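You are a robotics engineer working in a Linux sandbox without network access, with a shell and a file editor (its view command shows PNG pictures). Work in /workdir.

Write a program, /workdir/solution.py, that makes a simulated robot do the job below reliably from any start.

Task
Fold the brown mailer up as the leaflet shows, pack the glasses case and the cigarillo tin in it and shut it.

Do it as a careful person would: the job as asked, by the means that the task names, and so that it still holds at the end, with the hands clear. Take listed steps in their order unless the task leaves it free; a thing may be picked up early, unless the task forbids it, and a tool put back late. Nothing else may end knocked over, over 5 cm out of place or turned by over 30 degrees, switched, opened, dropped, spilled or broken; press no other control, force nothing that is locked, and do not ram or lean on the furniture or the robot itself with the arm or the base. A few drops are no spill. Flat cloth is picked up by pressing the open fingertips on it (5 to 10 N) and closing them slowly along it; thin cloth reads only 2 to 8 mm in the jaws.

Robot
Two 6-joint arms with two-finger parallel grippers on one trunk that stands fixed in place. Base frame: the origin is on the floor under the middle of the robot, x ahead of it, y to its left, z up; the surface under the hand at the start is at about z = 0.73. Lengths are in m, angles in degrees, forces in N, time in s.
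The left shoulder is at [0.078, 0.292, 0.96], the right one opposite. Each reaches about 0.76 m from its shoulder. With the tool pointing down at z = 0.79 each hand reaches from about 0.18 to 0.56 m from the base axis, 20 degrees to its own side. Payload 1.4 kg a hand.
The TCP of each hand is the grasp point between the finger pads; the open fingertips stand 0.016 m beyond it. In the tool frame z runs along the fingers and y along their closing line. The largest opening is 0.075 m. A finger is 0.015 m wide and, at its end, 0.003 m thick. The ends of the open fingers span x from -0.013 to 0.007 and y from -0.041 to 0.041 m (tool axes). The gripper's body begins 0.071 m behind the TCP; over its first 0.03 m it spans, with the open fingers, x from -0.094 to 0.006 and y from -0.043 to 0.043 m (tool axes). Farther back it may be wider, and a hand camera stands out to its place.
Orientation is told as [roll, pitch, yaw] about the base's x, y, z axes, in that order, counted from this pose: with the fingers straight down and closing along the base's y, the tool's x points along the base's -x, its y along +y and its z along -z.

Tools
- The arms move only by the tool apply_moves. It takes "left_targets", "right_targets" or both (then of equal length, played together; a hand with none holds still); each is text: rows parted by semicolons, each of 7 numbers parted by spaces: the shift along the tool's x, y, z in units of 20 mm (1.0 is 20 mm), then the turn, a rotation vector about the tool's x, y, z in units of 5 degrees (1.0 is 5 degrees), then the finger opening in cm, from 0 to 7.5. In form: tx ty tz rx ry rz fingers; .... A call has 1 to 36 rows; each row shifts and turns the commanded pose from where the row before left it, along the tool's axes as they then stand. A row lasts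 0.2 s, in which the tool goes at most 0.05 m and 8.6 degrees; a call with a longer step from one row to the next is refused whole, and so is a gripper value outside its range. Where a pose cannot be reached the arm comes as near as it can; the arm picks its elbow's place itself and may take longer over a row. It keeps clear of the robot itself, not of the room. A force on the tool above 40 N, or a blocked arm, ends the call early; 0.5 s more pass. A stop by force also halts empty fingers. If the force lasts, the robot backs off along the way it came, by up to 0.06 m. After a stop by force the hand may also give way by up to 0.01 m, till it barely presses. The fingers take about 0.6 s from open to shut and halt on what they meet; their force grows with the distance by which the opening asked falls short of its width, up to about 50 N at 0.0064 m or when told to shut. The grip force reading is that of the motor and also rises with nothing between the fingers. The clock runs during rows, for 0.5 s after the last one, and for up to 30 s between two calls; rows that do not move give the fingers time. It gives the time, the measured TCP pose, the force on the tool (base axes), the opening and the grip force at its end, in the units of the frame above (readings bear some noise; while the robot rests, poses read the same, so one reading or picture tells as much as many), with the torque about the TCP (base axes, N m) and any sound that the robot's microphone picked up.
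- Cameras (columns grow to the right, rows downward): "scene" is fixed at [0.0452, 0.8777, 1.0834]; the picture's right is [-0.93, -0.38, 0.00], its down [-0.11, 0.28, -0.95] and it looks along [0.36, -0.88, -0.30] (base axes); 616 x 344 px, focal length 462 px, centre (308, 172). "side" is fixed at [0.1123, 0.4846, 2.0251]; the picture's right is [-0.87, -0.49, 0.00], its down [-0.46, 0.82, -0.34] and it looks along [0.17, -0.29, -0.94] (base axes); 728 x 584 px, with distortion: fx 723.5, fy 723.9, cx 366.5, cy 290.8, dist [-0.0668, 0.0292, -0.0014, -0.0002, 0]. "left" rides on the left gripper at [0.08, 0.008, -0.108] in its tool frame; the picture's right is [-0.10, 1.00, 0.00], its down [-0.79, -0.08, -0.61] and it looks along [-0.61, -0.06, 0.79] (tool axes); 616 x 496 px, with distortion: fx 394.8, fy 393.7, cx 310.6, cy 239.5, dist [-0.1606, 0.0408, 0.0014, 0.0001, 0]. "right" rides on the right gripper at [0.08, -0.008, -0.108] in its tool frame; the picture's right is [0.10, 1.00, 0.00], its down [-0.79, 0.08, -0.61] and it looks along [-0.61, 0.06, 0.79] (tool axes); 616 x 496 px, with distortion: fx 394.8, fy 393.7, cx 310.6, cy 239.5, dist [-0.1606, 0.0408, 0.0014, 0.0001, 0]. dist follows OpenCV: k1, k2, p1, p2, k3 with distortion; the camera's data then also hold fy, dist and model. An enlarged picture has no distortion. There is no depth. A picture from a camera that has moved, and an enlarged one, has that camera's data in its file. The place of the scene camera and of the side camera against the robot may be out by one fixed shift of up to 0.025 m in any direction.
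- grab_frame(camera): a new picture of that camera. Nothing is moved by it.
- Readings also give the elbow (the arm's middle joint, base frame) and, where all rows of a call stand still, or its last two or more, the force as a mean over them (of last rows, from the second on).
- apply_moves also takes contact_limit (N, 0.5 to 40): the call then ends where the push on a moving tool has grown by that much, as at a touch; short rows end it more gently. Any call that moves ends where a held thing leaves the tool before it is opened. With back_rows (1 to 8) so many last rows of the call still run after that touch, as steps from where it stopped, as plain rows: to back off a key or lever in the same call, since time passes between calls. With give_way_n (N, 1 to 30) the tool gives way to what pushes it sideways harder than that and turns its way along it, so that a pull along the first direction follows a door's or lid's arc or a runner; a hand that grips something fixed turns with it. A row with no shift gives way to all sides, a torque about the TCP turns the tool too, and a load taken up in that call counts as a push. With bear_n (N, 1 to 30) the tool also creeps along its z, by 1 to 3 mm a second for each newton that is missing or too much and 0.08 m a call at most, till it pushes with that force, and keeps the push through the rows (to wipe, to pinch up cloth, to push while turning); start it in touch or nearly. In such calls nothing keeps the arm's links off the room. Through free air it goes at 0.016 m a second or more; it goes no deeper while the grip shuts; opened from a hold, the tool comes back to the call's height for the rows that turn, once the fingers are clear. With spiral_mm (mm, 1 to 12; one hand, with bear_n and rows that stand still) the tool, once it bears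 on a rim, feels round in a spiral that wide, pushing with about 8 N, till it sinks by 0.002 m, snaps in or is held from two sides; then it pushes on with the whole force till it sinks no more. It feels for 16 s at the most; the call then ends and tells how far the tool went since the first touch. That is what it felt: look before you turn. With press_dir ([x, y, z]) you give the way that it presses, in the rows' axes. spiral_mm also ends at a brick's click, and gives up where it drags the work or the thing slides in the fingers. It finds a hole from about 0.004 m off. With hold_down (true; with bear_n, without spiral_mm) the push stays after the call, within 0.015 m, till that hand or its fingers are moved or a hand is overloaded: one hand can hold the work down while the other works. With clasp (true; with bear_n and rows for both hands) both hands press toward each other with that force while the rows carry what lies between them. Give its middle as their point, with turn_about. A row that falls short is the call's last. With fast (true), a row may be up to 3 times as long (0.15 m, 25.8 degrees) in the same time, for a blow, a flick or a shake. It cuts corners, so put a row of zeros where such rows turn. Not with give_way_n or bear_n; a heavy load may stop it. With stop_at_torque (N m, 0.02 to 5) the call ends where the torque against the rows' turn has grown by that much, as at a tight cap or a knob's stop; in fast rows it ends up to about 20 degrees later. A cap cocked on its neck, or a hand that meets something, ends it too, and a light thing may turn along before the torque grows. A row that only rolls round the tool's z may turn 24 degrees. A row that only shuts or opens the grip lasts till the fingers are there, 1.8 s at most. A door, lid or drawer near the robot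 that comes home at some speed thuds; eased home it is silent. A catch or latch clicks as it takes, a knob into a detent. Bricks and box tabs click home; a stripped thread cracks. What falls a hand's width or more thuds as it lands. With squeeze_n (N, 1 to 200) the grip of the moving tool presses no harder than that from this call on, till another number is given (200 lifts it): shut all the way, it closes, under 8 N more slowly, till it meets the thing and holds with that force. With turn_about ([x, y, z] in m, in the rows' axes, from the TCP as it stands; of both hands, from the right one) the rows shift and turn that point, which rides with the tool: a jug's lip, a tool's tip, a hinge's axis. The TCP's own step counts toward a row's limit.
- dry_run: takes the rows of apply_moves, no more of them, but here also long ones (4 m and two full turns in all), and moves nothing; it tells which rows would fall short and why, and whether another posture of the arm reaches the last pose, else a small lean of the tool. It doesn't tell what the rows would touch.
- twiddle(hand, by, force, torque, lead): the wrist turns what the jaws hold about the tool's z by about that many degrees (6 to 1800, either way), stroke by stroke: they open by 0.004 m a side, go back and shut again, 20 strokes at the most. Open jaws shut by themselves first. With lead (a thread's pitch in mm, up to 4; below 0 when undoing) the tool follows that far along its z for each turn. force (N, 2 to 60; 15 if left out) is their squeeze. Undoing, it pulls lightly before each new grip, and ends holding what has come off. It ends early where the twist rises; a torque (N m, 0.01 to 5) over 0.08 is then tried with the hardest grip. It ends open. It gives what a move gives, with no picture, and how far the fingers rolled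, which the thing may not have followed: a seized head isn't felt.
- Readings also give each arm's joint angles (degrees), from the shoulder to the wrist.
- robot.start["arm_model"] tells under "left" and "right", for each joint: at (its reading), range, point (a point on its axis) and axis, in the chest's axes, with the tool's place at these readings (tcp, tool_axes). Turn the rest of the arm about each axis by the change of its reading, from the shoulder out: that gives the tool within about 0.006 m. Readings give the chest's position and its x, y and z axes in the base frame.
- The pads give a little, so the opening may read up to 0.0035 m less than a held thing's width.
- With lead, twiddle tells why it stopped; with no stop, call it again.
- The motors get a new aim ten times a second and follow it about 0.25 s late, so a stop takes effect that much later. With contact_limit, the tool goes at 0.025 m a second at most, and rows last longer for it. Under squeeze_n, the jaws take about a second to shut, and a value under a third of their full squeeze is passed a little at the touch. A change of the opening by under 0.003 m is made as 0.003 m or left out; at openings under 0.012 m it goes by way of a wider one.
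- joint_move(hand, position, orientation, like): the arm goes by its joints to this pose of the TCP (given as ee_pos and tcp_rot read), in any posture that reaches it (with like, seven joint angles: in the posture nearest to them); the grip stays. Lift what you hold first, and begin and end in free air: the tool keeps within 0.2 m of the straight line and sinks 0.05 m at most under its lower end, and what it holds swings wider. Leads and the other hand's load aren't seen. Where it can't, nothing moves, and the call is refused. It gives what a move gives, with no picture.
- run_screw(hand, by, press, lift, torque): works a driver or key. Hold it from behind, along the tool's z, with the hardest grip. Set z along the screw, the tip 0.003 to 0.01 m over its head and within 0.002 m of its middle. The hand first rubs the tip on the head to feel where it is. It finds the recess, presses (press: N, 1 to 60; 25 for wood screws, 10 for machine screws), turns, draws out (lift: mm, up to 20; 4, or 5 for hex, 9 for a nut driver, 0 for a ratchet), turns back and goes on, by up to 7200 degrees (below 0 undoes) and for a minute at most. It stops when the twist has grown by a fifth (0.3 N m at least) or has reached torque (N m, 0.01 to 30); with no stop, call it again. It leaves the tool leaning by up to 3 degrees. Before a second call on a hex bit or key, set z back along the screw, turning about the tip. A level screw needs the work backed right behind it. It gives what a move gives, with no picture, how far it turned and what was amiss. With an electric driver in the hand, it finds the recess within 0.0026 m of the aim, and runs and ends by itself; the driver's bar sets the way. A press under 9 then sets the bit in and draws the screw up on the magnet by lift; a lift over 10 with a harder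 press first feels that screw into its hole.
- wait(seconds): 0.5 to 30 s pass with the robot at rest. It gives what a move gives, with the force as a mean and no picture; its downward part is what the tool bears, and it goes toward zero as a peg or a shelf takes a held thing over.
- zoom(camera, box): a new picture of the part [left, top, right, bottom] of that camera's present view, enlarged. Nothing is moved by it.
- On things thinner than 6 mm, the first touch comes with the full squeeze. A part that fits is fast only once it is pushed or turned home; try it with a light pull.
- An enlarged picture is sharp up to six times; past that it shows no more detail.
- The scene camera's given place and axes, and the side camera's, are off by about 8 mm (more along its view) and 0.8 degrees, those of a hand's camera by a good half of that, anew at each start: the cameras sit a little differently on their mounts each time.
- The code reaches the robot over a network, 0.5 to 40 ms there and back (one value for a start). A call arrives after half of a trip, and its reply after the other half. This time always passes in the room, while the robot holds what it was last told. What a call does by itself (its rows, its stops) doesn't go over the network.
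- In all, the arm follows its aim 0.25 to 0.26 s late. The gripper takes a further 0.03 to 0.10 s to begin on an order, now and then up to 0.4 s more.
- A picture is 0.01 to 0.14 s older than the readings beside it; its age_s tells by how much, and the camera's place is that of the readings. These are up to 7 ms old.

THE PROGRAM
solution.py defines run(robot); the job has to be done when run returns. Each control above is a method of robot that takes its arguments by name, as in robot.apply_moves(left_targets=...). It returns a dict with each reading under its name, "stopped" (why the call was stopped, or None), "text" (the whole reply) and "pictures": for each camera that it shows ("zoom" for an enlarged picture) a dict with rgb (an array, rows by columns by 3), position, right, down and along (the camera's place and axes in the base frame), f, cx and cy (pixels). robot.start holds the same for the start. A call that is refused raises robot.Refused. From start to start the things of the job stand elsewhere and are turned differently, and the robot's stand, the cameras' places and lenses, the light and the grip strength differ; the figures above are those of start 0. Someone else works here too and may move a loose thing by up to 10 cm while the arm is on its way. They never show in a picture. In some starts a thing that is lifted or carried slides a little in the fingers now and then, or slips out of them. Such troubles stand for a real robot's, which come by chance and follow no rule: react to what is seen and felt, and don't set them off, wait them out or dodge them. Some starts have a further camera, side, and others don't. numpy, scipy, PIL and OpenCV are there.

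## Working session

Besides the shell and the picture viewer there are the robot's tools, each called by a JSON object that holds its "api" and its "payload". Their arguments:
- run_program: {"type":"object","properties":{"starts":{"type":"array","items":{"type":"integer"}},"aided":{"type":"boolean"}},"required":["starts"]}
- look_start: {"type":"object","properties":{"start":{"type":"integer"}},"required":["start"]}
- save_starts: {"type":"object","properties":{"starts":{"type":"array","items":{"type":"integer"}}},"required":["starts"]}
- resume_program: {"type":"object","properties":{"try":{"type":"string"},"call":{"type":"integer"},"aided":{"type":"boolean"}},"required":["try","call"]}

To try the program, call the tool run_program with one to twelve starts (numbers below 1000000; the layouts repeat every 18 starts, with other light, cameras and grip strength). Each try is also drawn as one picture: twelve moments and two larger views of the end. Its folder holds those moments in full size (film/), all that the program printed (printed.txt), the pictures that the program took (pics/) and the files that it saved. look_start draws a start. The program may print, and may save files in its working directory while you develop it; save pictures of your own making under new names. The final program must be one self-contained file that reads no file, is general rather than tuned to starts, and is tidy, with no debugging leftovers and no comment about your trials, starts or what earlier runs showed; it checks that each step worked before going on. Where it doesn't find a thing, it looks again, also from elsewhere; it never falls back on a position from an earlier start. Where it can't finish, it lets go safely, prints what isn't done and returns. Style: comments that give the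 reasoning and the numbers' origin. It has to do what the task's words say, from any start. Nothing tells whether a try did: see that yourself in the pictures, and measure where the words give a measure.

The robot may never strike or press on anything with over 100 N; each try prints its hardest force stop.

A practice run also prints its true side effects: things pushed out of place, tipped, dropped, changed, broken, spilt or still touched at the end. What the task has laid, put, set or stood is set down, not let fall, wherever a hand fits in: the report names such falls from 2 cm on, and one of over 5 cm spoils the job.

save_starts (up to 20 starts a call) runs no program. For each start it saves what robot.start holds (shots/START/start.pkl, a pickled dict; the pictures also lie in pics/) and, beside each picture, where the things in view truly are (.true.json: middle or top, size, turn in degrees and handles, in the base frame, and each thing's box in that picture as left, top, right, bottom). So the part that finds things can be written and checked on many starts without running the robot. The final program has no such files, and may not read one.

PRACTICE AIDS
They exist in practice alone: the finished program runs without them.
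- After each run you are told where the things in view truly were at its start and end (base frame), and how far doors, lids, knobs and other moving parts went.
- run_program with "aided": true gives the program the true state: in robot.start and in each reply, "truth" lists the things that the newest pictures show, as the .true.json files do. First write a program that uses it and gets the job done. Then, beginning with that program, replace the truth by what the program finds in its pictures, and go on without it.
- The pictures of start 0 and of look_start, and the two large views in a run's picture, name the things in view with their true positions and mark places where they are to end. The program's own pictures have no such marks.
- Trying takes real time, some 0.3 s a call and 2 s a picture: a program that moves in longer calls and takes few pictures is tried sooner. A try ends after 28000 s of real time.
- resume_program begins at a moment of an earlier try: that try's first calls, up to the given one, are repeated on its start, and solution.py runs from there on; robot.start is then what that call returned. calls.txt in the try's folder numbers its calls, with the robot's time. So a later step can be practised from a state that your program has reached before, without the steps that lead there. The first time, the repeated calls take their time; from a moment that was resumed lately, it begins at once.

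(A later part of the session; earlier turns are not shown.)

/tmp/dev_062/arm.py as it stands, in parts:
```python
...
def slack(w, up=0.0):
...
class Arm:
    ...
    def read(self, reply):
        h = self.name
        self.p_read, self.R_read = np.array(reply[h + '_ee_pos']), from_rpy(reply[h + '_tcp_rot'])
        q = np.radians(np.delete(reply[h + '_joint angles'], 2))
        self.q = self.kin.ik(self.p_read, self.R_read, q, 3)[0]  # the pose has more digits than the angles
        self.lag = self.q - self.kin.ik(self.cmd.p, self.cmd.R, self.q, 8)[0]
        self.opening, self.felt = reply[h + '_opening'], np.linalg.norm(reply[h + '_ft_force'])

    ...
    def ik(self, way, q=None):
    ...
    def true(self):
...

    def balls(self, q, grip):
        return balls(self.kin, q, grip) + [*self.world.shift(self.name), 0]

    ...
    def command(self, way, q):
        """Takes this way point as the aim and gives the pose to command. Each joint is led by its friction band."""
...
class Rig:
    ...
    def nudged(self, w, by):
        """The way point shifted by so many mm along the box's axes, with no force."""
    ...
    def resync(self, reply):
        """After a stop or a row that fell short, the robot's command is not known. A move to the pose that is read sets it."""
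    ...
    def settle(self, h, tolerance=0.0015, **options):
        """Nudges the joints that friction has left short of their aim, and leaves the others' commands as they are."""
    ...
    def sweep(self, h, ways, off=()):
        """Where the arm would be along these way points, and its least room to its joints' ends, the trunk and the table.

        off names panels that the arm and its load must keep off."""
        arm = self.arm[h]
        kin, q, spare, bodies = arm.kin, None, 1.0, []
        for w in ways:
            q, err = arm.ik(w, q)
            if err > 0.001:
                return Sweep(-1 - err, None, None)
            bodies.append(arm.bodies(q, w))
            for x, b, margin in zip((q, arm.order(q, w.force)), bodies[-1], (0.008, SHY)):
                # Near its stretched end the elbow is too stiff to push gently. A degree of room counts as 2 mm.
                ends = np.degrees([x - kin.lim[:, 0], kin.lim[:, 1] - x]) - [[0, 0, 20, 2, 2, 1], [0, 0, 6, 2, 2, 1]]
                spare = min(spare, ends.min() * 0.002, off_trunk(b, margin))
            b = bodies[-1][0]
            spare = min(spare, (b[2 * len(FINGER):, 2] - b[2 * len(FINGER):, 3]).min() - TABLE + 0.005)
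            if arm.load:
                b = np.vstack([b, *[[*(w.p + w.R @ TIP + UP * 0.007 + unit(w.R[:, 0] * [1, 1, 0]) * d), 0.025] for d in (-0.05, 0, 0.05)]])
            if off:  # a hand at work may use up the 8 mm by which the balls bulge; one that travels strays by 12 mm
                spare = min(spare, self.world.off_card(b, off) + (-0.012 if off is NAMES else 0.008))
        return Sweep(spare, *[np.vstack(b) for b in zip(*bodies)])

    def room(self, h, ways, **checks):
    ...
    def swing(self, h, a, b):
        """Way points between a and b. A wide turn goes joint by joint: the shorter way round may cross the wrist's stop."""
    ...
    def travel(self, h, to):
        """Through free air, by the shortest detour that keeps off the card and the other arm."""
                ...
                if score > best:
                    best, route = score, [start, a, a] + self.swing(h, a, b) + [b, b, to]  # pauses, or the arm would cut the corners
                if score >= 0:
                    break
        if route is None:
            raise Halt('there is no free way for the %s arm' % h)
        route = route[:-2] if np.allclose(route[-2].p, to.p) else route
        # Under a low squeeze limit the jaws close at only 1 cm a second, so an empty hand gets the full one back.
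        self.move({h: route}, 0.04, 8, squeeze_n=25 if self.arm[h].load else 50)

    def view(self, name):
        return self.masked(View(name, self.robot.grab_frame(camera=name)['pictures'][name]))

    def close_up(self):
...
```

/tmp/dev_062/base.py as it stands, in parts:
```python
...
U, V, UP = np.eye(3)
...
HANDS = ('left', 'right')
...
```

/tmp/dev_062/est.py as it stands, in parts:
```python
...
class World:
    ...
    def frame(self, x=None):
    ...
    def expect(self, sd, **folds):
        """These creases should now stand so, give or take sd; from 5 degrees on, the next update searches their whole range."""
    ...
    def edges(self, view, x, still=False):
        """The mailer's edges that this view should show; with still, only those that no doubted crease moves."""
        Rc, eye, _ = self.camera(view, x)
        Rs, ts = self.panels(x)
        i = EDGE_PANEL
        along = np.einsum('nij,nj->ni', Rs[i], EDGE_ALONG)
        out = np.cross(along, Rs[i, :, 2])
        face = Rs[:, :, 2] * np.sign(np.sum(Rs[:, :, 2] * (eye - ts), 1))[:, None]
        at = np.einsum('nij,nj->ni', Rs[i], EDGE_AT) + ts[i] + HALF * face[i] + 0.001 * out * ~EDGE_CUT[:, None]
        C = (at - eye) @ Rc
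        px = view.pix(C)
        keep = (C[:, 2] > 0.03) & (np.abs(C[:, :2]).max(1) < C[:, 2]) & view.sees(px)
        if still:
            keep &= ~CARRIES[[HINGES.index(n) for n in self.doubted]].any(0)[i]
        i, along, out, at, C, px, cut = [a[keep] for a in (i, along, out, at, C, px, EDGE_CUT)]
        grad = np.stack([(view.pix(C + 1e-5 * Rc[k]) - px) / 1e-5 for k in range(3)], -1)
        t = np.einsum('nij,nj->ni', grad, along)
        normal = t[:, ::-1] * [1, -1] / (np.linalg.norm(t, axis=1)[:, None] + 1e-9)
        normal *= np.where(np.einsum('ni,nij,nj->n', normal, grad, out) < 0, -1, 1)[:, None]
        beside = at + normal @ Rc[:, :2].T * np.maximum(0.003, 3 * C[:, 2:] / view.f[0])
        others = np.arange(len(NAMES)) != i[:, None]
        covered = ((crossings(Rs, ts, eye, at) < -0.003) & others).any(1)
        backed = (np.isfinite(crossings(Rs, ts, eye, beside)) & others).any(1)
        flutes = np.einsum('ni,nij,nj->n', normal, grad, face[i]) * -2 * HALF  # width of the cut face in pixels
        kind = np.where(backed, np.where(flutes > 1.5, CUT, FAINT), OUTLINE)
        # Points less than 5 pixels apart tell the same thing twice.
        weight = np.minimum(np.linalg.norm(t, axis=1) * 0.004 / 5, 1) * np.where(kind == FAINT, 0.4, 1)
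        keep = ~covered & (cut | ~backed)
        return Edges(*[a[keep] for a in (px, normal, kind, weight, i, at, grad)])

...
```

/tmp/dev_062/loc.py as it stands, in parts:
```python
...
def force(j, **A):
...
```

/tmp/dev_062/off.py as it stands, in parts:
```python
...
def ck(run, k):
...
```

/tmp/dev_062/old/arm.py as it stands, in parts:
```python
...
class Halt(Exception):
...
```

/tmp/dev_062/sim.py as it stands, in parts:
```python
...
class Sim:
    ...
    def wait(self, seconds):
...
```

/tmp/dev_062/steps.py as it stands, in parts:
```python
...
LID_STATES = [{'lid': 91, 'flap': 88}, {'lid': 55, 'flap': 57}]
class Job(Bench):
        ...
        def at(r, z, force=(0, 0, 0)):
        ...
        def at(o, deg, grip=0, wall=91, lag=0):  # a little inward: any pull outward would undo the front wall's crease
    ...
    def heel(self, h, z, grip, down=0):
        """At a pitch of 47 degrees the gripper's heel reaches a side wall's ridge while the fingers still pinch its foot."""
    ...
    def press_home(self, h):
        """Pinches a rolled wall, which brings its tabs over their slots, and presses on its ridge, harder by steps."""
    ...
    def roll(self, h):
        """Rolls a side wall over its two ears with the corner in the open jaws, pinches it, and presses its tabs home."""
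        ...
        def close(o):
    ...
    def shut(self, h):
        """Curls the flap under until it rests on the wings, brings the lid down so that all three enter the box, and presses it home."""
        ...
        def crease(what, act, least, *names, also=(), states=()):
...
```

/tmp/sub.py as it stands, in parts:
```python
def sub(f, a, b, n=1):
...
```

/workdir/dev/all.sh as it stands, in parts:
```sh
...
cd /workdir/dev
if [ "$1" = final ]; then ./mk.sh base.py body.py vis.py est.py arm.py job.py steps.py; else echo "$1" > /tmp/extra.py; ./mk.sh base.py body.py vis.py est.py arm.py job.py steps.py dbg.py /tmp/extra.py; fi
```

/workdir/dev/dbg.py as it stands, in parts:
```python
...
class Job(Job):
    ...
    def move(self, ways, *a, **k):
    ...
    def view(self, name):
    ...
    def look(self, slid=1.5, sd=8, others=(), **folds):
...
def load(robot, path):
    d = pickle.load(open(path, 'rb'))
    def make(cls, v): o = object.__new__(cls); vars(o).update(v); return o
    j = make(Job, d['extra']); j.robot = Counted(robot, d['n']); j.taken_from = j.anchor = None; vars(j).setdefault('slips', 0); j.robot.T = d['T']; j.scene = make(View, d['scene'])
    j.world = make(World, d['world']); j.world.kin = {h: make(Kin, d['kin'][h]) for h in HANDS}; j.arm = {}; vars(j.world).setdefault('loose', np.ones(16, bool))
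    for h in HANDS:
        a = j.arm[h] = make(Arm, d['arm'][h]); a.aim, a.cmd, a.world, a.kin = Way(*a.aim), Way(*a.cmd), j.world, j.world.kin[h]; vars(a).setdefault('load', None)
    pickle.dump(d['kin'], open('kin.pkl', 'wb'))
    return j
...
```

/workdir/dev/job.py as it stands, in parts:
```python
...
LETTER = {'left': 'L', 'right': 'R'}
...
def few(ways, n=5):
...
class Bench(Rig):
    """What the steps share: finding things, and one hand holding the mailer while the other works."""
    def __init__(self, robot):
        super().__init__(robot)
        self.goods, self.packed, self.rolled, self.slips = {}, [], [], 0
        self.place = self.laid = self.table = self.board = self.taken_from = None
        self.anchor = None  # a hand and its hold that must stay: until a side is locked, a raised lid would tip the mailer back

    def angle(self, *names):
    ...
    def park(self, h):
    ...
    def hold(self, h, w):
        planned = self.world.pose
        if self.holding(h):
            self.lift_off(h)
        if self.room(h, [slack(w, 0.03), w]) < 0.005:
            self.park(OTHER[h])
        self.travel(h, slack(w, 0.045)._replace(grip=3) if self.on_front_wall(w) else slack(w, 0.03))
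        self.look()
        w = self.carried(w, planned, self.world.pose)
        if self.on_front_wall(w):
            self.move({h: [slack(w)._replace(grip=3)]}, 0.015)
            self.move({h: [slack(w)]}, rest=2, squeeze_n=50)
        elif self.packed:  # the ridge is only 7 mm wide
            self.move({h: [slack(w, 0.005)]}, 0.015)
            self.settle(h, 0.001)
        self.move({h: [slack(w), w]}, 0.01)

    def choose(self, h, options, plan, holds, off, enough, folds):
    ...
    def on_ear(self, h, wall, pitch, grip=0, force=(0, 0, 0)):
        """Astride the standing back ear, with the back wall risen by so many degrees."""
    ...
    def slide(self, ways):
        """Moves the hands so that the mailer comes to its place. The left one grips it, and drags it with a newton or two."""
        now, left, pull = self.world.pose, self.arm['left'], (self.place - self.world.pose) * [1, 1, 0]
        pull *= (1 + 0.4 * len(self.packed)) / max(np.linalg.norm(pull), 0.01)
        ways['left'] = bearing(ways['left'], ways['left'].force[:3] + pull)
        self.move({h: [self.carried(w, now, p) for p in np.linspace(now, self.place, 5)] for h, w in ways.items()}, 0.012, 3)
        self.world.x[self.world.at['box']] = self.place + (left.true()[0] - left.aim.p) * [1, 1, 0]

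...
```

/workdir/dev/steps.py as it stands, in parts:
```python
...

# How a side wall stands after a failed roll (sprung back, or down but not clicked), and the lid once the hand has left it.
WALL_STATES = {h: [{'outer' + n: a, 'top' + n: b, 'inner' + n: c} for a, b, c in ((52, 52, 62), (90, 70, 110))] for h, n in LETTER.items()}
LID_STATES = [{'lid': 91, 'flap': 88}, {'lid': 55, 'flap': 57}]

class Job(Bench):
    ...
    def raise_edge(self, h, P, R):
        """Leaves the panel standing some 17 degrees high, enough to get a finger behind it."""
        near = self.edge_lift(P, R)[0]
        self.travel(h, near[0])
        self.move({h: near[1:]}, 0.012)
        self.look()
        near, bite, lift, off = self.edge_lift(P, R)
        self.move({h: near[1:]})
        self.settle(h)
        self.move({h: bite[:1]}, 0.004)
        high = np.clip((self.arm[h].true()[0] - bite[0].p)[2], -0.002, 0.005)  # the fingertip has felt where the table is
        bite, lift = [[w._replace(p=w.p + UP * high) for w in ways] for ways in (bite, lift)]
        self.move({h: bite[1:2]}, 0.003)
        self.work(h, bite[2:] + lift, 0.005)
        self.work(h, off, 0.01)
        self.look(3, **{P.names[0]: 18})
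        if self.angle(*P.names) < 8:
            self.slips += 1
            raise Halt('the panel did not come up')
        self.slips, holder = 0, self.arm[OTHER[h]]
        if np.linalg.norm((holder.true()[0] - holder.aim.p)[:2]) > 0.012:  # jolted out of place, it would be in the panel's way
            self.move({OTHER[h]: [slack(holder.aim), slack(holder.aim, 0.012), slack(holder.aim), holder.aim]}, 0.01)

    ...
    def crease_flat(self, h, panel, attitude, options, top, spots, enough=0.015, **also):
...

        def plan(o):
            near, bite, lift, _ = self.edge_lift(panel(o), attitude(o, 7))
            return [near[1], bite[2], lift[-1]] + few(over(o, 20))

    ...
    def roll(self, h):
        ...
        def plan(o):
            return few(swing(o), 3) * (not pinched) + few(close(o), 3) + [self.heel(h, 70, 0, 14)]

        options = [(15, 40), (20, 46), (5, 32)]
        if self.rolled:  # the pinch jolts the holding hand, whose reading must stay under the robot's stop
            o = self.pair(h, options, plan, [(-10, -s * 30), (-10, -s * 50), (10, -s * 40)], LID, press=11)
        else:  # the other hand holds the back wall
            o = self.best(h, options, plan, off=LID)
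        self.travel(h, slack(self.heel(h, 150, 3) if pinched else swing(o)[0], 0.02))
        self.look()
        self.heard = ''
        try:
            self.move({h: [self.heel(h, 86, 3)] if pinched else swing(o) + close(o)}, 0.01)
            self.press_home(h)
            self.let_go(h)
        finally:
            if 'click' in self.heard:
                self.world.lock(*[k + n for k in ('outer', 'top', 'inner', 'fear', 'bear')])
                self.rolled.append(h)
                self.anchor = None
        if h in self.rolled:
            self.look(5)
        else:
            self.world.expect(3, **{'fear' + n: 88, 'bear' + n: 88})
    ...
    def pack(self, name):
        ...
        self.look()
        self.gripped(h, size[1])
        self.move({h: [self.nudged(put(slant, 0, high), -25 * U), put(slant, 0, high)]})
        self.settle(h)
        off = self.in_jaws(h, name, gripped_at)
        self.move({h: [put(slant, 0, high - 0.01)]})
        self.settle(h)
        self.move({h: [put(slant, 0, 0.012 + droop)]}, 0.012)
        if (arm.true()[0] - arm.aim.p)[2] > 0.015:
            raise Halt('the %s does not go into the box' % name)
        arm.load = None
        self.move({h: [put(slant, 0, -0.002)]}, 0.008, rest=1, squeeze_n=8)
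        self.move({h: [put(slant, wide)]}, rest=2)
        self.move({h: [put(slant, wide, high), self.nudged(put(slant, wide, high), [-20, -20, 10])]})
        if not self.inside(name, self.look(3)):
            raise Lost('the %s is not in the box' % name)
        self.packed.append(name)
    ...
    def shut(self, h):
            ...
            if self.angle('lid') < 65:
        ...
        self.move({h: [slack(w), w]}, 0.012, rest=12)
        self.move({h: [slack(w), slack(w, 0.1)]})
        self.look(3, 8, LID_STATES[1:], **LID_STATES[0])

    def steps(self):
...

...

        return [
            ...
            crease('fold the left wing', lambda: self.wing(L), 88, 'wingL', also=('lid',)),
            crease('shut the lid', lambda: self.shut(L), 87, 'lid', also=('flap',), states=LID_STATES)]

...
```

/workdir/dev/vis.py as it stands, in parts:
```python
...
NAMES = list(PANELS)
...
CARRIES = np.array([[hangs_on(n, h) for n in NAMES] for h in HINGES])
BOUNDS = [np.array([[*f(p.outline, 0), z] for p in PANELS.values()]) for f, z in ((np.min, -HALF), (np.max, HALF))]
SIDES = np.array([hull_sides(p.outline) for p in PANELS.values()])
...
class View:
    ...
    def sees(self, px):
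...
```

```bash
cd /workdir/dev; cat > /tmp/e2.py <<'E'
exec(open('/tmp/sub.py').read())
# reading near full stretch
sub('arm.py',"""        self.q = self.kin.ik(self.p_read, self.R_read, q, 3)[0]  # the pose has more digits than the angles
""","""        fine = self.kin.ik(self.p_read, self.R_read, q, 3)[0]  # the pose has more digits, but tells little of a stretched elbow
        self.q = fine if np.abs(fine - q).max() < 0.02 else q
""")
sub('arm.py',"""                # Near its stretched end the elbow is too stiff to push gently. A degree of room counts as 2 mm.
                ends = np.degrees([x - kin.lim[:, 0], kin.lim[:, 1] - x]) - [[0, 0, 20, 2, 2, 1], [0, 0, 6, 2, 2, 1]]
""","""                # A stretched elbow is too stiff to push gently, and a hard push straightens it. A degree of room counts as 2 mm.
                bent = 20 + np.linalg.norm(w.force[:3])
                ends = np.degrees([x - kin.lim[:, 0], kin.lim[:, 1] - x]) - [[0, 0, bent, 2, 2, 1], [0, 0, 6, 2, 2, 1]]
""")
sub('arm.py',"""        self.move({h: route}, 0.04, 8, squeeze_n=25 if self.arm[h].load else 50)
""","""        self.move({h: route}, 0.04, 8, squeeze_n=25 if self.arm[h].load else 50)
        if np.linalg.norm(self.arm[h].short()) > 0.03:
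            self.resync(self.robot.wait(seconds=0.5))
            raise Halt('the %s arm has not arrived' % h)
""")
sub('arm.py',"""    def balls(self, q, grip):
""","""    def short(self):
        \"\"\"From where the hand should be to where it is.\"\"\"
        return self.true()[0] - self.aim.p

    def balls(self, q, grip):
""")
sub('job.py',"self.place + (left.true()[0] - left.aim.p) * [1, 1, 0]","self.place + left.short() * [1, 1, 0]")
sub('steps.py',"np.linalg.norm((holder.true()[0] - holder.aim.p)[:2])","np.linalg.norm(holder.short()[:2])")
sub('steps.py',"if (arm.true()[0] - arm.aim.p)[2] > 0.015:","if arm.short()[2] > 0.015:")
sub('steps.py',"np.clip((self.arm[h].true()[0] - bite[0].p)[2], -0.002, 0.005)","np.clip(self.arm[h].short()[2], -0.002, 0.005)")
# ridge hold
sub('job.py',"""            self.move({h: [slack(w, 0.005)]}, 0.015)
            self.settle(h, 0.001)
        self.move({h: [slack(w), w]}, 0.01)
""","""            self.move({h: [slack(w, 0.012)]}, 0.015)
            self.settle(h, 0.001)
            self.move({h: [slack(w, 0.002)]}, 0.005)
        self.move({h: [slack(w), w]}, 0.01)
        if self.arm[h].short()[2] < -0.015:
            raise Halt('the %s hand has slipped off' % h)
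""")
# roll
sub('steps.py',"""        def plan(o):
            return few(swing(o), 3) * (not pinched) + few(close(o), 3) + [self.heel(h, 70, 0, 14)]
""","""        def outside(o):
            \"\"\"Well clear of the hook, whose end overhangs the place where the fingers start.\"\"\"
            return slack(self.heel(h, 170, 3)) if pinched else self.nudged(swing(o)[0], e * 25 + UP * 30)

        def plan(o):
            return [outside(o)] + few(swing(o), 3) * (not pinched) + few(close(o), 3) + [self.heel(h, 70, 0, 14)]
""")
sub('steps.py',"self.travel(h, slack(self.heel(h, 150, 3) if pinched else swing(o)[0], 0.02))","self.travel(h, outside(o))")
sub('steps.py',"""            self.move({h: [self.heel(h, 86, 3)] if pinched else swing(o) + close(o)}, 0.01)
            self.press_home(h)
""","""            self.move({h: [self.heel(h, 86, 3)] if pinched else swing(o) + close(o)}, 0.01)
            if self.arm[h].short() @ self.world.frame()[0] @ e < 0.012:  # else the wall has not come up
                self.press_home(h)
""")
sub('steps.py',"""# How a side wall stands after a failed roll (sprung back, or down but not clicked), and the lid once the hand has left it.
WALL_STATES = {h: [{'outer' + n: a, 'top' + n: b, 'inner' + n: c} for a, b, c in ((52, 52, 62), (90, 70, 110))] for h, n in LETTER.items()}
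""","""# How a side wall stands after a failed roll (sprung back, down but not clicked, or not raised at all, with its hook bent more
# or less), and the lid once the hand has left it.
WALL_STATES = {h: [{'outer' + n: a, 'top' + n: b, 'inner' + n: c} for a, b, c in ((52, 52, 62), (90, 70, 110), (20, 70, 5), (35, 45, 5))]
               for h, n in LETTER.items()}
""")
# hidden ears
sub('est.py',"""        keep = (C[:, 2] > 0.03) & (np.abs(C[:, :2]).max(1) < C[:, 2]) & view.sees(px)
""","""        keep = (C[:, 2] > 0.03) & (np.abs(C[:, :2]).max(1) < C[:, 2]) & view.sees(px)
        keep &= ~(EARS & ~np.r_[True, self.loose])[i]  # a locked side wall has its ears inside it
""")
sub('vis.py',"""BOUNDS = [""","""EARS = np.array(['ear' in name for name in NAMES])
BOUNDS = [""")
# final look
sub('steps.py',"""        self.move({h: [slack(w), slack(w, 0.1)]})
        self.look(3, 8, LID_STATES[1:], **LID_STATES[0])
""","""        down = self.arm[h].short()[2] < 0.004
        self.move({h: [slack(w), slack(w, 0.1)]})
        for g in HANDS:
            self.park(g)
        self.look(5, 8, LID_STATES[1:], **LID_STATES[0])
        self.closed = down and self.angle('lid') > 78  # the pictures tell whether it has stayed, but only to 10 degrees
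""")
sub('steps.py',"""            crease('shut the lid', lambda: self.shut(L), 87, 'lid', also=('flap',), states=LID_STATES)]""",
"""            ('shut the lid', lambda: self.shut(L), lambda: self.closed, ('lid', 'flap'), LID_STATES)]""")
sub('job.py',"self.goods, self.packed, self.rolled, self.slips = {}, [], [], 0","self.goods, self.packed, self.rolled, self.slips, self.closed = {}, [], [], 0, False")
sub('dbg.py',"vars(j).setdefault('slips', 0);","vars(j).setdefault('slips', 0); vars(j).setdefault('closed', False);")
E
python3 /tmp/e2.py; cd ..; echo "final press z errors:"; grep -h "shut:19[0-9][0-9] .*g0 F" runs/06[12]*/log.txt | grep -v "e\[.* -\?[0-9]* -\?[0-9]*\] g0 F\[.* -[0-9]\]" | sed 's/.*| l//' | awk '$3+0<100' | awk '{print $3,$6}' | tr -d ']' | sort | uniq -c | tr '\n' ';'; echo; echo "roll lateral errors:"; grep -h "roll:16[67][0-9] |" runs/05[89]*/log.txt runs/06[12]*/log.txt | sed 's/.*| \([lr]\) /\1 /' | awk '{print $1,$6}' | sort | uniq -c | tr '\n' ';'
```

```text
final press z errors:
      5 68 -4;      5 68 -5;      2 68 -6;      1 69 -3;      3 69 -4;      2 69 -5;      1 69 -6;      3 70 -4;      2 70 -5;      1 71 -2;      1 81 8;      1 82 10;      2 82 11;
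roll lateral errors:
      6 l -1;      6 l -2;     10 l -3;      4 l -4;      1 l -5;      1 l -6;      2 l 0;      1 l 19;      2 l 3;      1 l 4;      1 r -1;      1 r -2;      1 r -29;      1 r 0;      1 r 17;      2 r 2;      1 r 4;      4 r 5;     11 r 6;      8 r 7;      3 r 8;      1 r 9;
```

```bash
cd /workdir
timeout 560 python3 /tmp/f1.py 062_start52 062_start54 062_start55 062_start56 062_start58 062_start63 062_start65 061_start47 061_start51 061_start53 061_start39 061_start45 059_start48 2>&1 | cut -c1-260
```

```text
062_start52 0.5s [420. 170.  -2.] | bearR 15 | front 5 | fearL 15 (0,0,0) | sideL 15 | fearR 15 (15,62,0) | sideR 15 | back 15
062_start54 0.5s [355. 180.  -2.] | bearR 15 | front 5 | fearL 15 (0,0,0) | sideL 15 | fearR 15 (15,62,0) | sideR 15 | back 15
062_start55 0.5s [355. 270.  -2.] | bearR 1 | DRAG [355. 270.  -6.] front 5 1s | fearL 15 (0,0,0) | sideL 15 | DRAG [350. 260.   8.] fearR 6 (15,62,7) 4s | sideR 15 | back 15
062_start56 0.5s [350. 170.  -2.] | bearR 15 | front 5 | fearL 15 (0,0,0) | sideL 15 | fearR 15 (0,62,13) | sideR 15 | back 13
062_start58 0.5s [380. 170.  -2.] | bearR 15 | front 5 | fearL 15 (0,0,0) | sideL 15 | fearR 15 (15,62,0) | sideR 15 | back 15
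062_start63 0.5s [380. 240.  -2.] | bearR 15 | DRAG [380. 240.  -2.] front 5 1s | fearL 15 (0,0,0) | sideL 15 | fearR 15 (15,72,7) | sideR 15 | back 15
062_start65 0.6s [330. 170.  -2.] | bearR 15 | DRAG [330. 220. -16.] front 5 6s | fearL 15 (15,0,0) | sideL 15 | DRAG [330. 170.  -2.] fearR 7 (0,62,7) 3s | sideR 15 | back 9
061_start47 0.5s [330. 170.  -2.] | bearR 15 | DRAG [330. 210. -16.] front 5 5s | fearL 15 (15,0,0) | sideL 15 | DRAG [330. 170.  -2.] fearR 7 (0,62,7) 2s | sideR 15 | back 9
061_start51 0.5s [375. 220.   3.] | bearR 15 | front 5 | fearL 15 (0,0,0) | sideL 15 | fearR 15 (15,62,0) | sideR 15 | back 15
061_start53 0.5s [385. 180.  -2.] | bearR 15 | front 5 | fearL 15 (0,0,0) | sideL 15 | fearR 15 (15,62,0) | sideR 15 | back 15
061_start39 0.5s [385. 170.  -2.] | bearR 15 | front 5 | fearL 15 (0,0,0) | sideL 15 | fearR 15 (15,62,0) | sideR 15 | back 15
061_start45 0.6s [380. 240.  -2.] | bearR 15 | DRAG [380. 240.  -2.] front 5 1s | fearL 15 (0,0,0) | sideL 15 | fearR 15 (15,72,7) | sideR 15 | back 15
059_start48 0.5s [380. 170.  -2.] | bearR 15 | front 5 | fearL 15 (0,0,0) | sideL 15 | fearR 15 (15,62,0) | sideR 15 | back 15
```

```bash
cd /workdir; cat /tmp/w2.py | head -40; cat > /tmp/r1.py <<'E'
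exec(open('/workdir/dev/off.py').read())
for run in ('062_start55','062_start56','062_start65','062_start66'):
    j=ck(run,10)
    def hold(h,w): raise Stop
    def choose(*a): c = Bench.choose(j, *a); j.c = c; return c
    j.hold,j.choose=hold,choose
    try: j.roll('left')
    except Stop: print(run,'L',j.c.option, round(j.c.room*1000))
    j=ck(run,9); W=j.world; W.x[W.at['box']]=[0.375,0.178,0.03]; W.expect(1,back=90); j.place=None
    for h,w in (('left',j.on_ear('left',91,45,0,-10*UP)),):
        a=j.arm[h]; a.command(w,a.ik(w)[0])
    def best(h,options,plan,**k):
        print(run,'R',[(o,round(1000*j.room(h,plan(o),**k)),round(1000*j.room(h,plan(o)[1:],**k))) for o in options]); raise Stop
    j.best=best
    try: j.roll('right')
    except Stop: pass
E
python3 /tmp/r1.py
```

```text
exec(open('/workdir/dev/off.py').read())
ACTS = [(13, 'flap', lambda j: j.flap('right')), (14, 'wR', lambda j: j.wing('right')), (15, 'wL', lambda j: j.wing('left')), (16, 'shut', lambda j: j.shut('left'))]
def go(run, pose):
    out = '%s %s' % (run, pose)
    for k, name, act in ACTS:
        j = ck(run, k); j.world.x[j.world.at['box']] = [pose[0], pose[1], np.radians(pose[2])]
        for a in j.arm.values(): a.aim = slack(a.aim)
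        def choose(*a): j.c = Bench.choose(j, *a); raise Stop
        j.choose = choose
        try: act(j)
        except Stop: pass
        out += ' | %s %.0f %s' % (name, j.c.room * 1000, j.c.option)
    return out
from multiprocessing import Pool
with Pool(8) as p:
    for l in p.starmap(go, [('059_start40', pose) for pose in [(.37,.17,0),(.38,.17,3),(.39,.17,-2),(.40,.17,-2),(.41,.17,0),(.39,.15,6),(.39,.19,-4),(.365,.15,8)]]): print(l)
062_start55 L (20, 46) 12
062_start55 R [((15, 40), 17, 17), ((20, 46), 17, 17), ((5, 32), 12, 12)]
062_start56 L (15, 40) 15
062_start56 R [((15, 40), 17, 17), ((20, 46), 17, 17), ((5, 32), 12, 12)]
062_start65 L (15, 40) 3
062_start65 R [((15, 40), 17, 17), ((20, 46), 17, 17), ((5, 32), 12, 12)]
062_start66 L (20, 46) 6
062_start66 R [((15, 40), 17, 17), ((20, 46), 17, 17), ((5, 32), 12, 12)]
```

```bash
cd /workdir; python3 /tmp/w2.py 2>&1 | cut -c1-200; cd dev; ./all.sh 'FIX=False'; python3 -c "import ast;ast.parse(open('/workdir/solution.py').read())"; cat all.sh
```

```text
059_start40 (0.37, 0.17, 0) | flap 4 (90, 104) | wR 10 (-90, 75, 0) | wL 10 (90, 32, 0) | shut 15 (20, 0)
059_start40 (0.38, 0.17, 3) | flap 4 (90, 104) | wR 10 (-90, 75, 0) | wL 10 (90, 38, 0) | shut 15 (20, 0)
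059_start40 (0.39, 0.17, -2) | flap 4 (90, 104) | wR 10 (-90, 75, 0) | wL 10 (90, 32, 12) | shut 15 (30, 0)
059_start40 (0.4, 0.17, -2) | flap 4 (90, 104) | wR 10 (-90, 75, 0) | wL 10 (90, 32, 12) | shut 15 (30, 0)
059_start40 (0.41, 0.17, 0) | flap 4 (90, 104) | wR 10 (-90, 75, 0) | wL 10 (90, 32, 12) | shut 15 (30, 0)
059_start40 (0.39, 0.15, 6) | flap -6 None | wR -6 None | wL 10 (90, 45, 0) | shut 15 (20, 0)
059_start40 (0.39, 0.19, -4) | flap 4 (90, 104) | wR 10 (-90, 75, 0) | wL 10 (90, 38, 24) | shut 15 (30, 0)
059_start40 (0.365, 0.15, 8) | flap -6 None | wR -6 None | wL 10 (90, 45, 0) | shut 15 (20, 0)
#!/bin/bash
# all.sh [extra python line] : debug build ; all.sh final : final build
cd /workdir/dev
if [ "$1" = final ]; then ./mk.sh base.py body.py vis.py est.py arm.py job.py steps.py; else echo "$1" > /tmp/extra.py; ./mk.sh base.py body.py vis.py est.py arm.py job.py steps.py dbg.py /tmp/extra.py; fi
```

{"api": "run_program", "payload": {"starts": [70,71,72,73,75,77,78,79,81,83,85,87], "aided": true}}

```text
start 70: the program ran to its end; ended at 832 s after 522 calls; force stops 1, the hardest at 40 N; side effects: none; picture: runs/064_start70/film.png
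truly, at the start (base frame, m): brown mailer middle [0.479, 0.155, 0.731], turned -79.0 degrees; glasses case middle [0.584, -0.177, 0.748], turned 116.0 degrees; brown mailer inside top [0.483, 0.156, 0.733], turned -79.0 degrees; cigarillo tin middle [0.505, -0.216, 0.747], turned 116.0 degrees; brown mailer left inner wall middle [0.439, 0.358, 0.731], turned to 0.0 degrees (shut 90.0, open 0.0); brown mailer left wall top middle [0.446, 0.322, 0.731], turned to 0.0 degrees (shut 90.0, open 0.0); brown mailer left front ear middle [0.366, 0.256, 0.731], turned to -0.0 degrees (shut 90.0, open 0.0); brown mailer left outer wall middle [0.453, 0.285, 0.731], turned to -0.0 degrees (shut 90.0, open 0.0); brown mailer left back ear middle [0.546, 0.292, 0.731], turned to 0.0 degrees (shut 90.0, open 0.0); grey parts board middle [0.545, -0.197, 0.734], turned 116.0 degrees; brown mailer left lid wing middle [0.639, 0.301, 0.731], turned to 0.0 degrees (shut 90.0, open 0.0)
truly, at the end (base frame, m): brown mailer middle [0.378, 0.172, 0.731], turned -89.0 degrees; glasses case middle [0.386, 0.173, 0.743], turned -90.0 degrees; brown mailer inside top [0.382, 0.172, 0.733], turned -89.0 degrees; cigarillo tin middle [0.382, 0.175, 0.763], turned 90.0 degrees; brown mailer left wall top middle [0.377, 0.268, 0.8], turned to 84.5 degrees (shut 90.0, open 0.0); brown mailer left front ear middle [0.344, 0.267, 0.764], turned to 89.5 degrees (shut 90.0, open 0.0); brown mailer left outer wall middle [0.377, 0.271, 0.766], turned to 89.6 degrees (shut 90.0, open 0.0); brown mailer left inner wall middle [0.377, 0.264, 0.767], turned to 94.9 degrees (shut 90.0, open 0.0); brown mailer left lid wing middle [0.378, 0.256, 0.772], turned to 97.7 degrees (shut 90.0, open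 0.0); brown mailer left back ear middle [0.409, 0.268, 0.764], turned to 89.5 degrees (shut 90.0, open 0.0); brown mailer lid middle [0.378, 0.172, 0.797], turned to 91.5 degrees (shut 90.0, open 0.0); brown mailer front wall middle [0.318, 0.172, 0.765], turned to 89.4 degrees (shut 90.0, open 0.0); brown mailer tuck flap middle [0.321, 0.172, 0.764], turned to 88.2 degrees (shut 90.0, open 0.0); grey parts board middle [0.545, -0.197, 0.734], turned 116.0 degrees; brown mailer back wall middle [0.436, 0.173, 0.766], turned to 90.8 degrees (shut 90.0, open 0.0); brown mailer right wall top middle [0.379, 0.077, 0.8], turned to 86.4 degrees (shut 90.0, open 0.0)
truly, parts that move: brown mailer left inner wall turns from 90 (shut) to 0 (open) degrees: 0 at the start, -1.2 to 109.8 on the way, 94.9 at the end; brown mailer left wall top turns from 90 (shut) to 0 (open) degrees: 0 at the start, 0 to 85.2 on the way, 84.5 at the end; brown mailer left front ear turns from 90 (shut) to 0 (open) degrees: -0 at the start, -21.2 to 153 on the way, 89.5 at the end; brown mailer left outer wall turns from 90 (shut) to 0 (open) degrees: -0 at the start, -0 to 90.3 on the way, 89.6 at the end; brown mailer left back ear turns from 90 (shut) to 0 (open) degrees: 0 at the start, 0 to 158.2 on the way, 89.5 at the end; brown mailer left lid wing turns from 90 (shut) to 0 (open) degrees: 0 at the start, 0 to 172 on the way, 97.7 at the end; brown mailer right front ear turns from 90 (shut) to 0 (open) degrees: -0 at the start, -27 to 152.7 on the way, 89.5 at the end; brown mailer right inner wall turns from 90 (shut) to 0 (open) degrees: 0 at the start, 0 to 110 on the way, 93 at the end
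495.8 #316 TROUBLE stopped in row 35 (right hand): the force on the tool passed its limit at 40 N (the readin
END 832 s

start 71: the program ran to its end; ended at 756 s after 480 calls; force stops 0; side effects: none; picture: runs/064_start71/film.png
truly, at the start (base frame, m): brown mailer middle [0.463, 0.17, 0.731], turned -124.0 degrees; glasses case middle [0.438, -0.151, 0.748], turned -149.0 degrees; brown mailer inside top [0.466, 0.168, 0.733], turned -124.0 degrees; cigarillo tin middle [0.483, -0.226, 0.747], turned -149.0 degrees; brown mailer right front ear middle [0.319, 0.12, 0.731], turned to -0.0 degrees (shut 90.0, open 0.0); brown mailer front wall middle [0.385, 0.221, 0.731], turned to 0.0 degrees (shut 90.0, open 0.0); brown mailer right outer wall middle [0.389, 0.06, 0.731], turned to -0.0 degrees (shut 90.0, open 0.0); brown mailer right wall top middle [0.369, 0.029, 0.731], turned to 0.0 degrees (shut 90.0, open 0.0); brown mailer right inner wall middle [0.348, -0.002, 0.731], turned to 0.0 degrees (shut 90.0, open 0.0); brown mailer right back ear middle [0.472, 0.018, 0.731], turned to 0.0 degrees (shut 90.0, open 0.0); brown mailer back wall middle [0.54, 0.119, 0.731], turned to -0.0 degrees (shut 90.0, open 0.0); brown mailer left front ear middle [0.453, 0.322, 0.731], turned to -0.0 degrees (shut 90.0, open 0.0); brown mailer left outer wall middle [0.536, 0.281, 0.731], turned to -0.0 degrees (shut 90.0, open 0.0); brown mailer left wall top middle [0.557, 0.312, 0.731], turned to 0.0 degrees (shut 90.0, open 0.0); brown mailer left back ear middle [0.606, 0.22, 0.731], turned to 0.0 degrees (shut 90.0, open 0.0); brown mailer right lid wing middle [0.554, -0.026, 0.731], turned to 0.0 degrees (shut 90.0, open 0.0)
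truly, at the end (base frame, m): brown mailer middle [0.382, 0.16, 0.731], turned -88.0 degrees; glasses case middle [0.391, 0.166, 0.743], turned -89.0 degrees; cigarillo tin middle [0.383, 0.16, 0.763], turned -87.0 degrees; brown mailer left wall top middle [0.378, 0.255, 0.8], turned to 85.1 degrees (shut 90.0, open 0.0); brown mailer left front ear middle [0.345, 0.254, 0.764], turned to 89.5 degrees (shut 90.0, open 0.0); brown mailer left outer wall middle [0.378, 0.258, 0.766], turned to 89.6 degrees (shut 90.0, open 0.0); brown mailer left inner wall middle [0.378, 0.251, 0.767], turned to 94.3 degrees (shut 90.0, open 0.0); brown mailer left lid wing middle [0.38, 0.243, 0.772], turned to 97.5 degrees (shut 90.0, open 0.0); brown mailer left back ear middle [0.41, 0.256, 0.764], turned to 89.5 degrees (shut 90.0, open 0.0); grey parts board middle [0.46, -0.188, 0.734], turned -149.0 degrees; brown mailer lid middle [0.382, 0.16, 0.797], turned to 91.5 degrees (shut 90.0, open 0.0); brown mailer front wall middle [0.322, 0.158, 0.765], turned to 89.4 degrees (shut 90.0, open 0.0); brown mailer tuck flap middle [0.325, 0.158, 0.764], turned to 88.2 degrees (shut 90.0, open 0.0); brown mailer back wall middle [0.44, 0.162, 0.766], turned to 90.8 degrees (shut 90.0, open 0.0); brown mailer right wall top middle [0.385, 0.065, 0.8], turned to 89.8 degrees (shut 90.0, open 0.0); brown mailer right front ear middle [0.352, 0.063, 0.764], turned to 89.5 degrees (shut 90.0, open 0.0)
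truly, parts that move: brown mailer right front ear turns from 90 (shut) to 0 (open) degrees: -0 at the start, -31.3 to 153 on the way, 89.5 at the end; brown mailer front wall turns from 90 (shut) to 0 (open) degrees: 0 at the start, 0 to 147.9 on the way, 89.4 at the end; brown mailer right outer wall turns from 90 (shut) to 0 (open) degrees: -0 at the start, -0.1 to 90.3 on the way, 89.6 at the end; brown mailer right wall top turns from 90 (shut) to 0 (open) degrees: 0 at the start, 0 to 98.6 on the way, 89.8 at the end; brown mailer right inner wall turns from 90 (shut) to 0 (open) degrees: 0 at the start, 0 to 104.3 on the way, 89.6 at the end; brown mailer right back ear turns from 90 (shut) to 0 (open) degrees: 0 at the start, 0 to 155.5 on the way, 89.5 at the end; brown mailer back wall turns from 90 (shut) to 0 (open) degrees: -0 at the start, -0.7 to 92.3 on the way, 90.8 at the end; brown mailer left front ear turns from 90 (shut) to 0 (open) degrees: -0 at the start, -25.8 to 152.6 on the way, 89.5 at the end
END 756 s

start 72: the program ran to its end; ended at 799 s after 494 calls; force stops 1, the hardest at 40 N; side effects: none; picture: runs/064_start72/film.png
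truly, at the start (base frame, m): brown mailer middle [0.273, 0.217, 0.731], turned -105.0 degrees; glasses case middle [0.31, -0.233, 0.748], turned -9.0 degrees; brown mailer inside top [0.277, 0.216, 0.733], turned -105.0 degrees; cigarillo tin middle [0.324, -0.147, 0.747], turned -9.0 degrees; brown mailer right inner wall middle [0.219, 0.017, 0.731], turned to 0.0 degrees (shut 90.0, open 0.0); brown mailer right wall top middle [0.229, 0.053, 0.731], turned to 0.0 degrees (shut 90.0, open 0.0); brown mailer right outer wall middle [0.239, 0.089, 0.731], turned to -0.0 degrees (shut 90.0, open 0.0); brown mailer right back ear middle [0.33, 0.076, 0.731], turned to 0.0 degrees (shut 90.0, open 0.0); brown mailer back wall middle [0.363, 0.193, 0.731], turned to -0.0 degrees (shut 90.0, open 0.0); brown mailer left outer wall middle [0.308, 0.345, 0.731], turned to -0.0 degrees (shut 90.0, open 0.0); brown mailer left back ear middle [0.394, 0.31, 0.731], turned to 0.0 degrees (shut 90.0, open 0.0); grey parts board middle [0.317, -0.191, 0.734], turned -9.0 degrees; brown mailer front wall middle [0.184, 0.241, 0.731], turned to 0.0 degrees (shut 90.0, open 0.0); brown mailer left wall top middle [0.318, 0.381, 0.731], turned to 0.0 degrees (shut 90.0, open 0.0); brown mailer left front ear middle [0.217, 0.358, 0.731], turned to -0.0 degrees (shut 90.0, open 0.0); brown mailer right lid wing middle [0.422, 0.06, 0.731], turned to 0.0 degrees (shut 90.0, open 0.0)
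truly, at the end (base frame, m): brown mailer middle [0.385, 0.167, 0.731], turned -86.0 degrees; glasses case middle [0.392, 0.168, 0.743], turned 94.0 degrees; brown mailer inside top [0.389, 0.168, 0.733], turned -86.0 degrees; cigarillo tin middle [0.389, 0.166, 0.763], turned 94.0 degrees; grey parts board middle [0.317, -0.191, 0.734], turned -9.0 degrees; brown mailer left wall top middle [0.379, 0.262, 0.8], turned to 89.2 degrees (shut 90.0, open 0.0); brown mailer left front ear middle [0.346, 0.26, 0.764], turned to 89.5 degrees (shut 90.0, open 0.0); brown mailer left outer wall middle [0.379, 0.266, 0.766], turned to 89.6 degrees (shut 90.0, open 0.0); brown mailer left inner wall middle [0.379, 0.259, 0.766], turned to 90.2 degrees (shut 90.0, open 0.0); brown mailer left lid wing middle [0.381, 0.251, 0.772], turned to 97.7 degrees (shut 90.0, open 0.0); brown mailer left back ear middle [0.411, 0.264, 0.764], turned to 89.5 degrees (shut 90.0, open 0.0); brown mailer lid middle [0.386, 0.167, 0.797], turned to 91.5 degrees (shut 90.0, open 0.0); brown mailer front wall middle [0.326, 0.163, 0.765], turned to 89.4 degrees (shut 90.0, open 0.0); brown mailer tuck flap middle [0.329, 0.164, 0.764], turned to 88.1 degrees (shut 90.0, open 0.0); brown mailer back wall middle [0.444, 0.171, 0.766], turned to 90.8 degrees (shut 90.0, open 0.0); brown mailer right wall top middle [0.392, 0.072, 0.8], turned to 90.0 degrees (shut 90.0, open 0.0)
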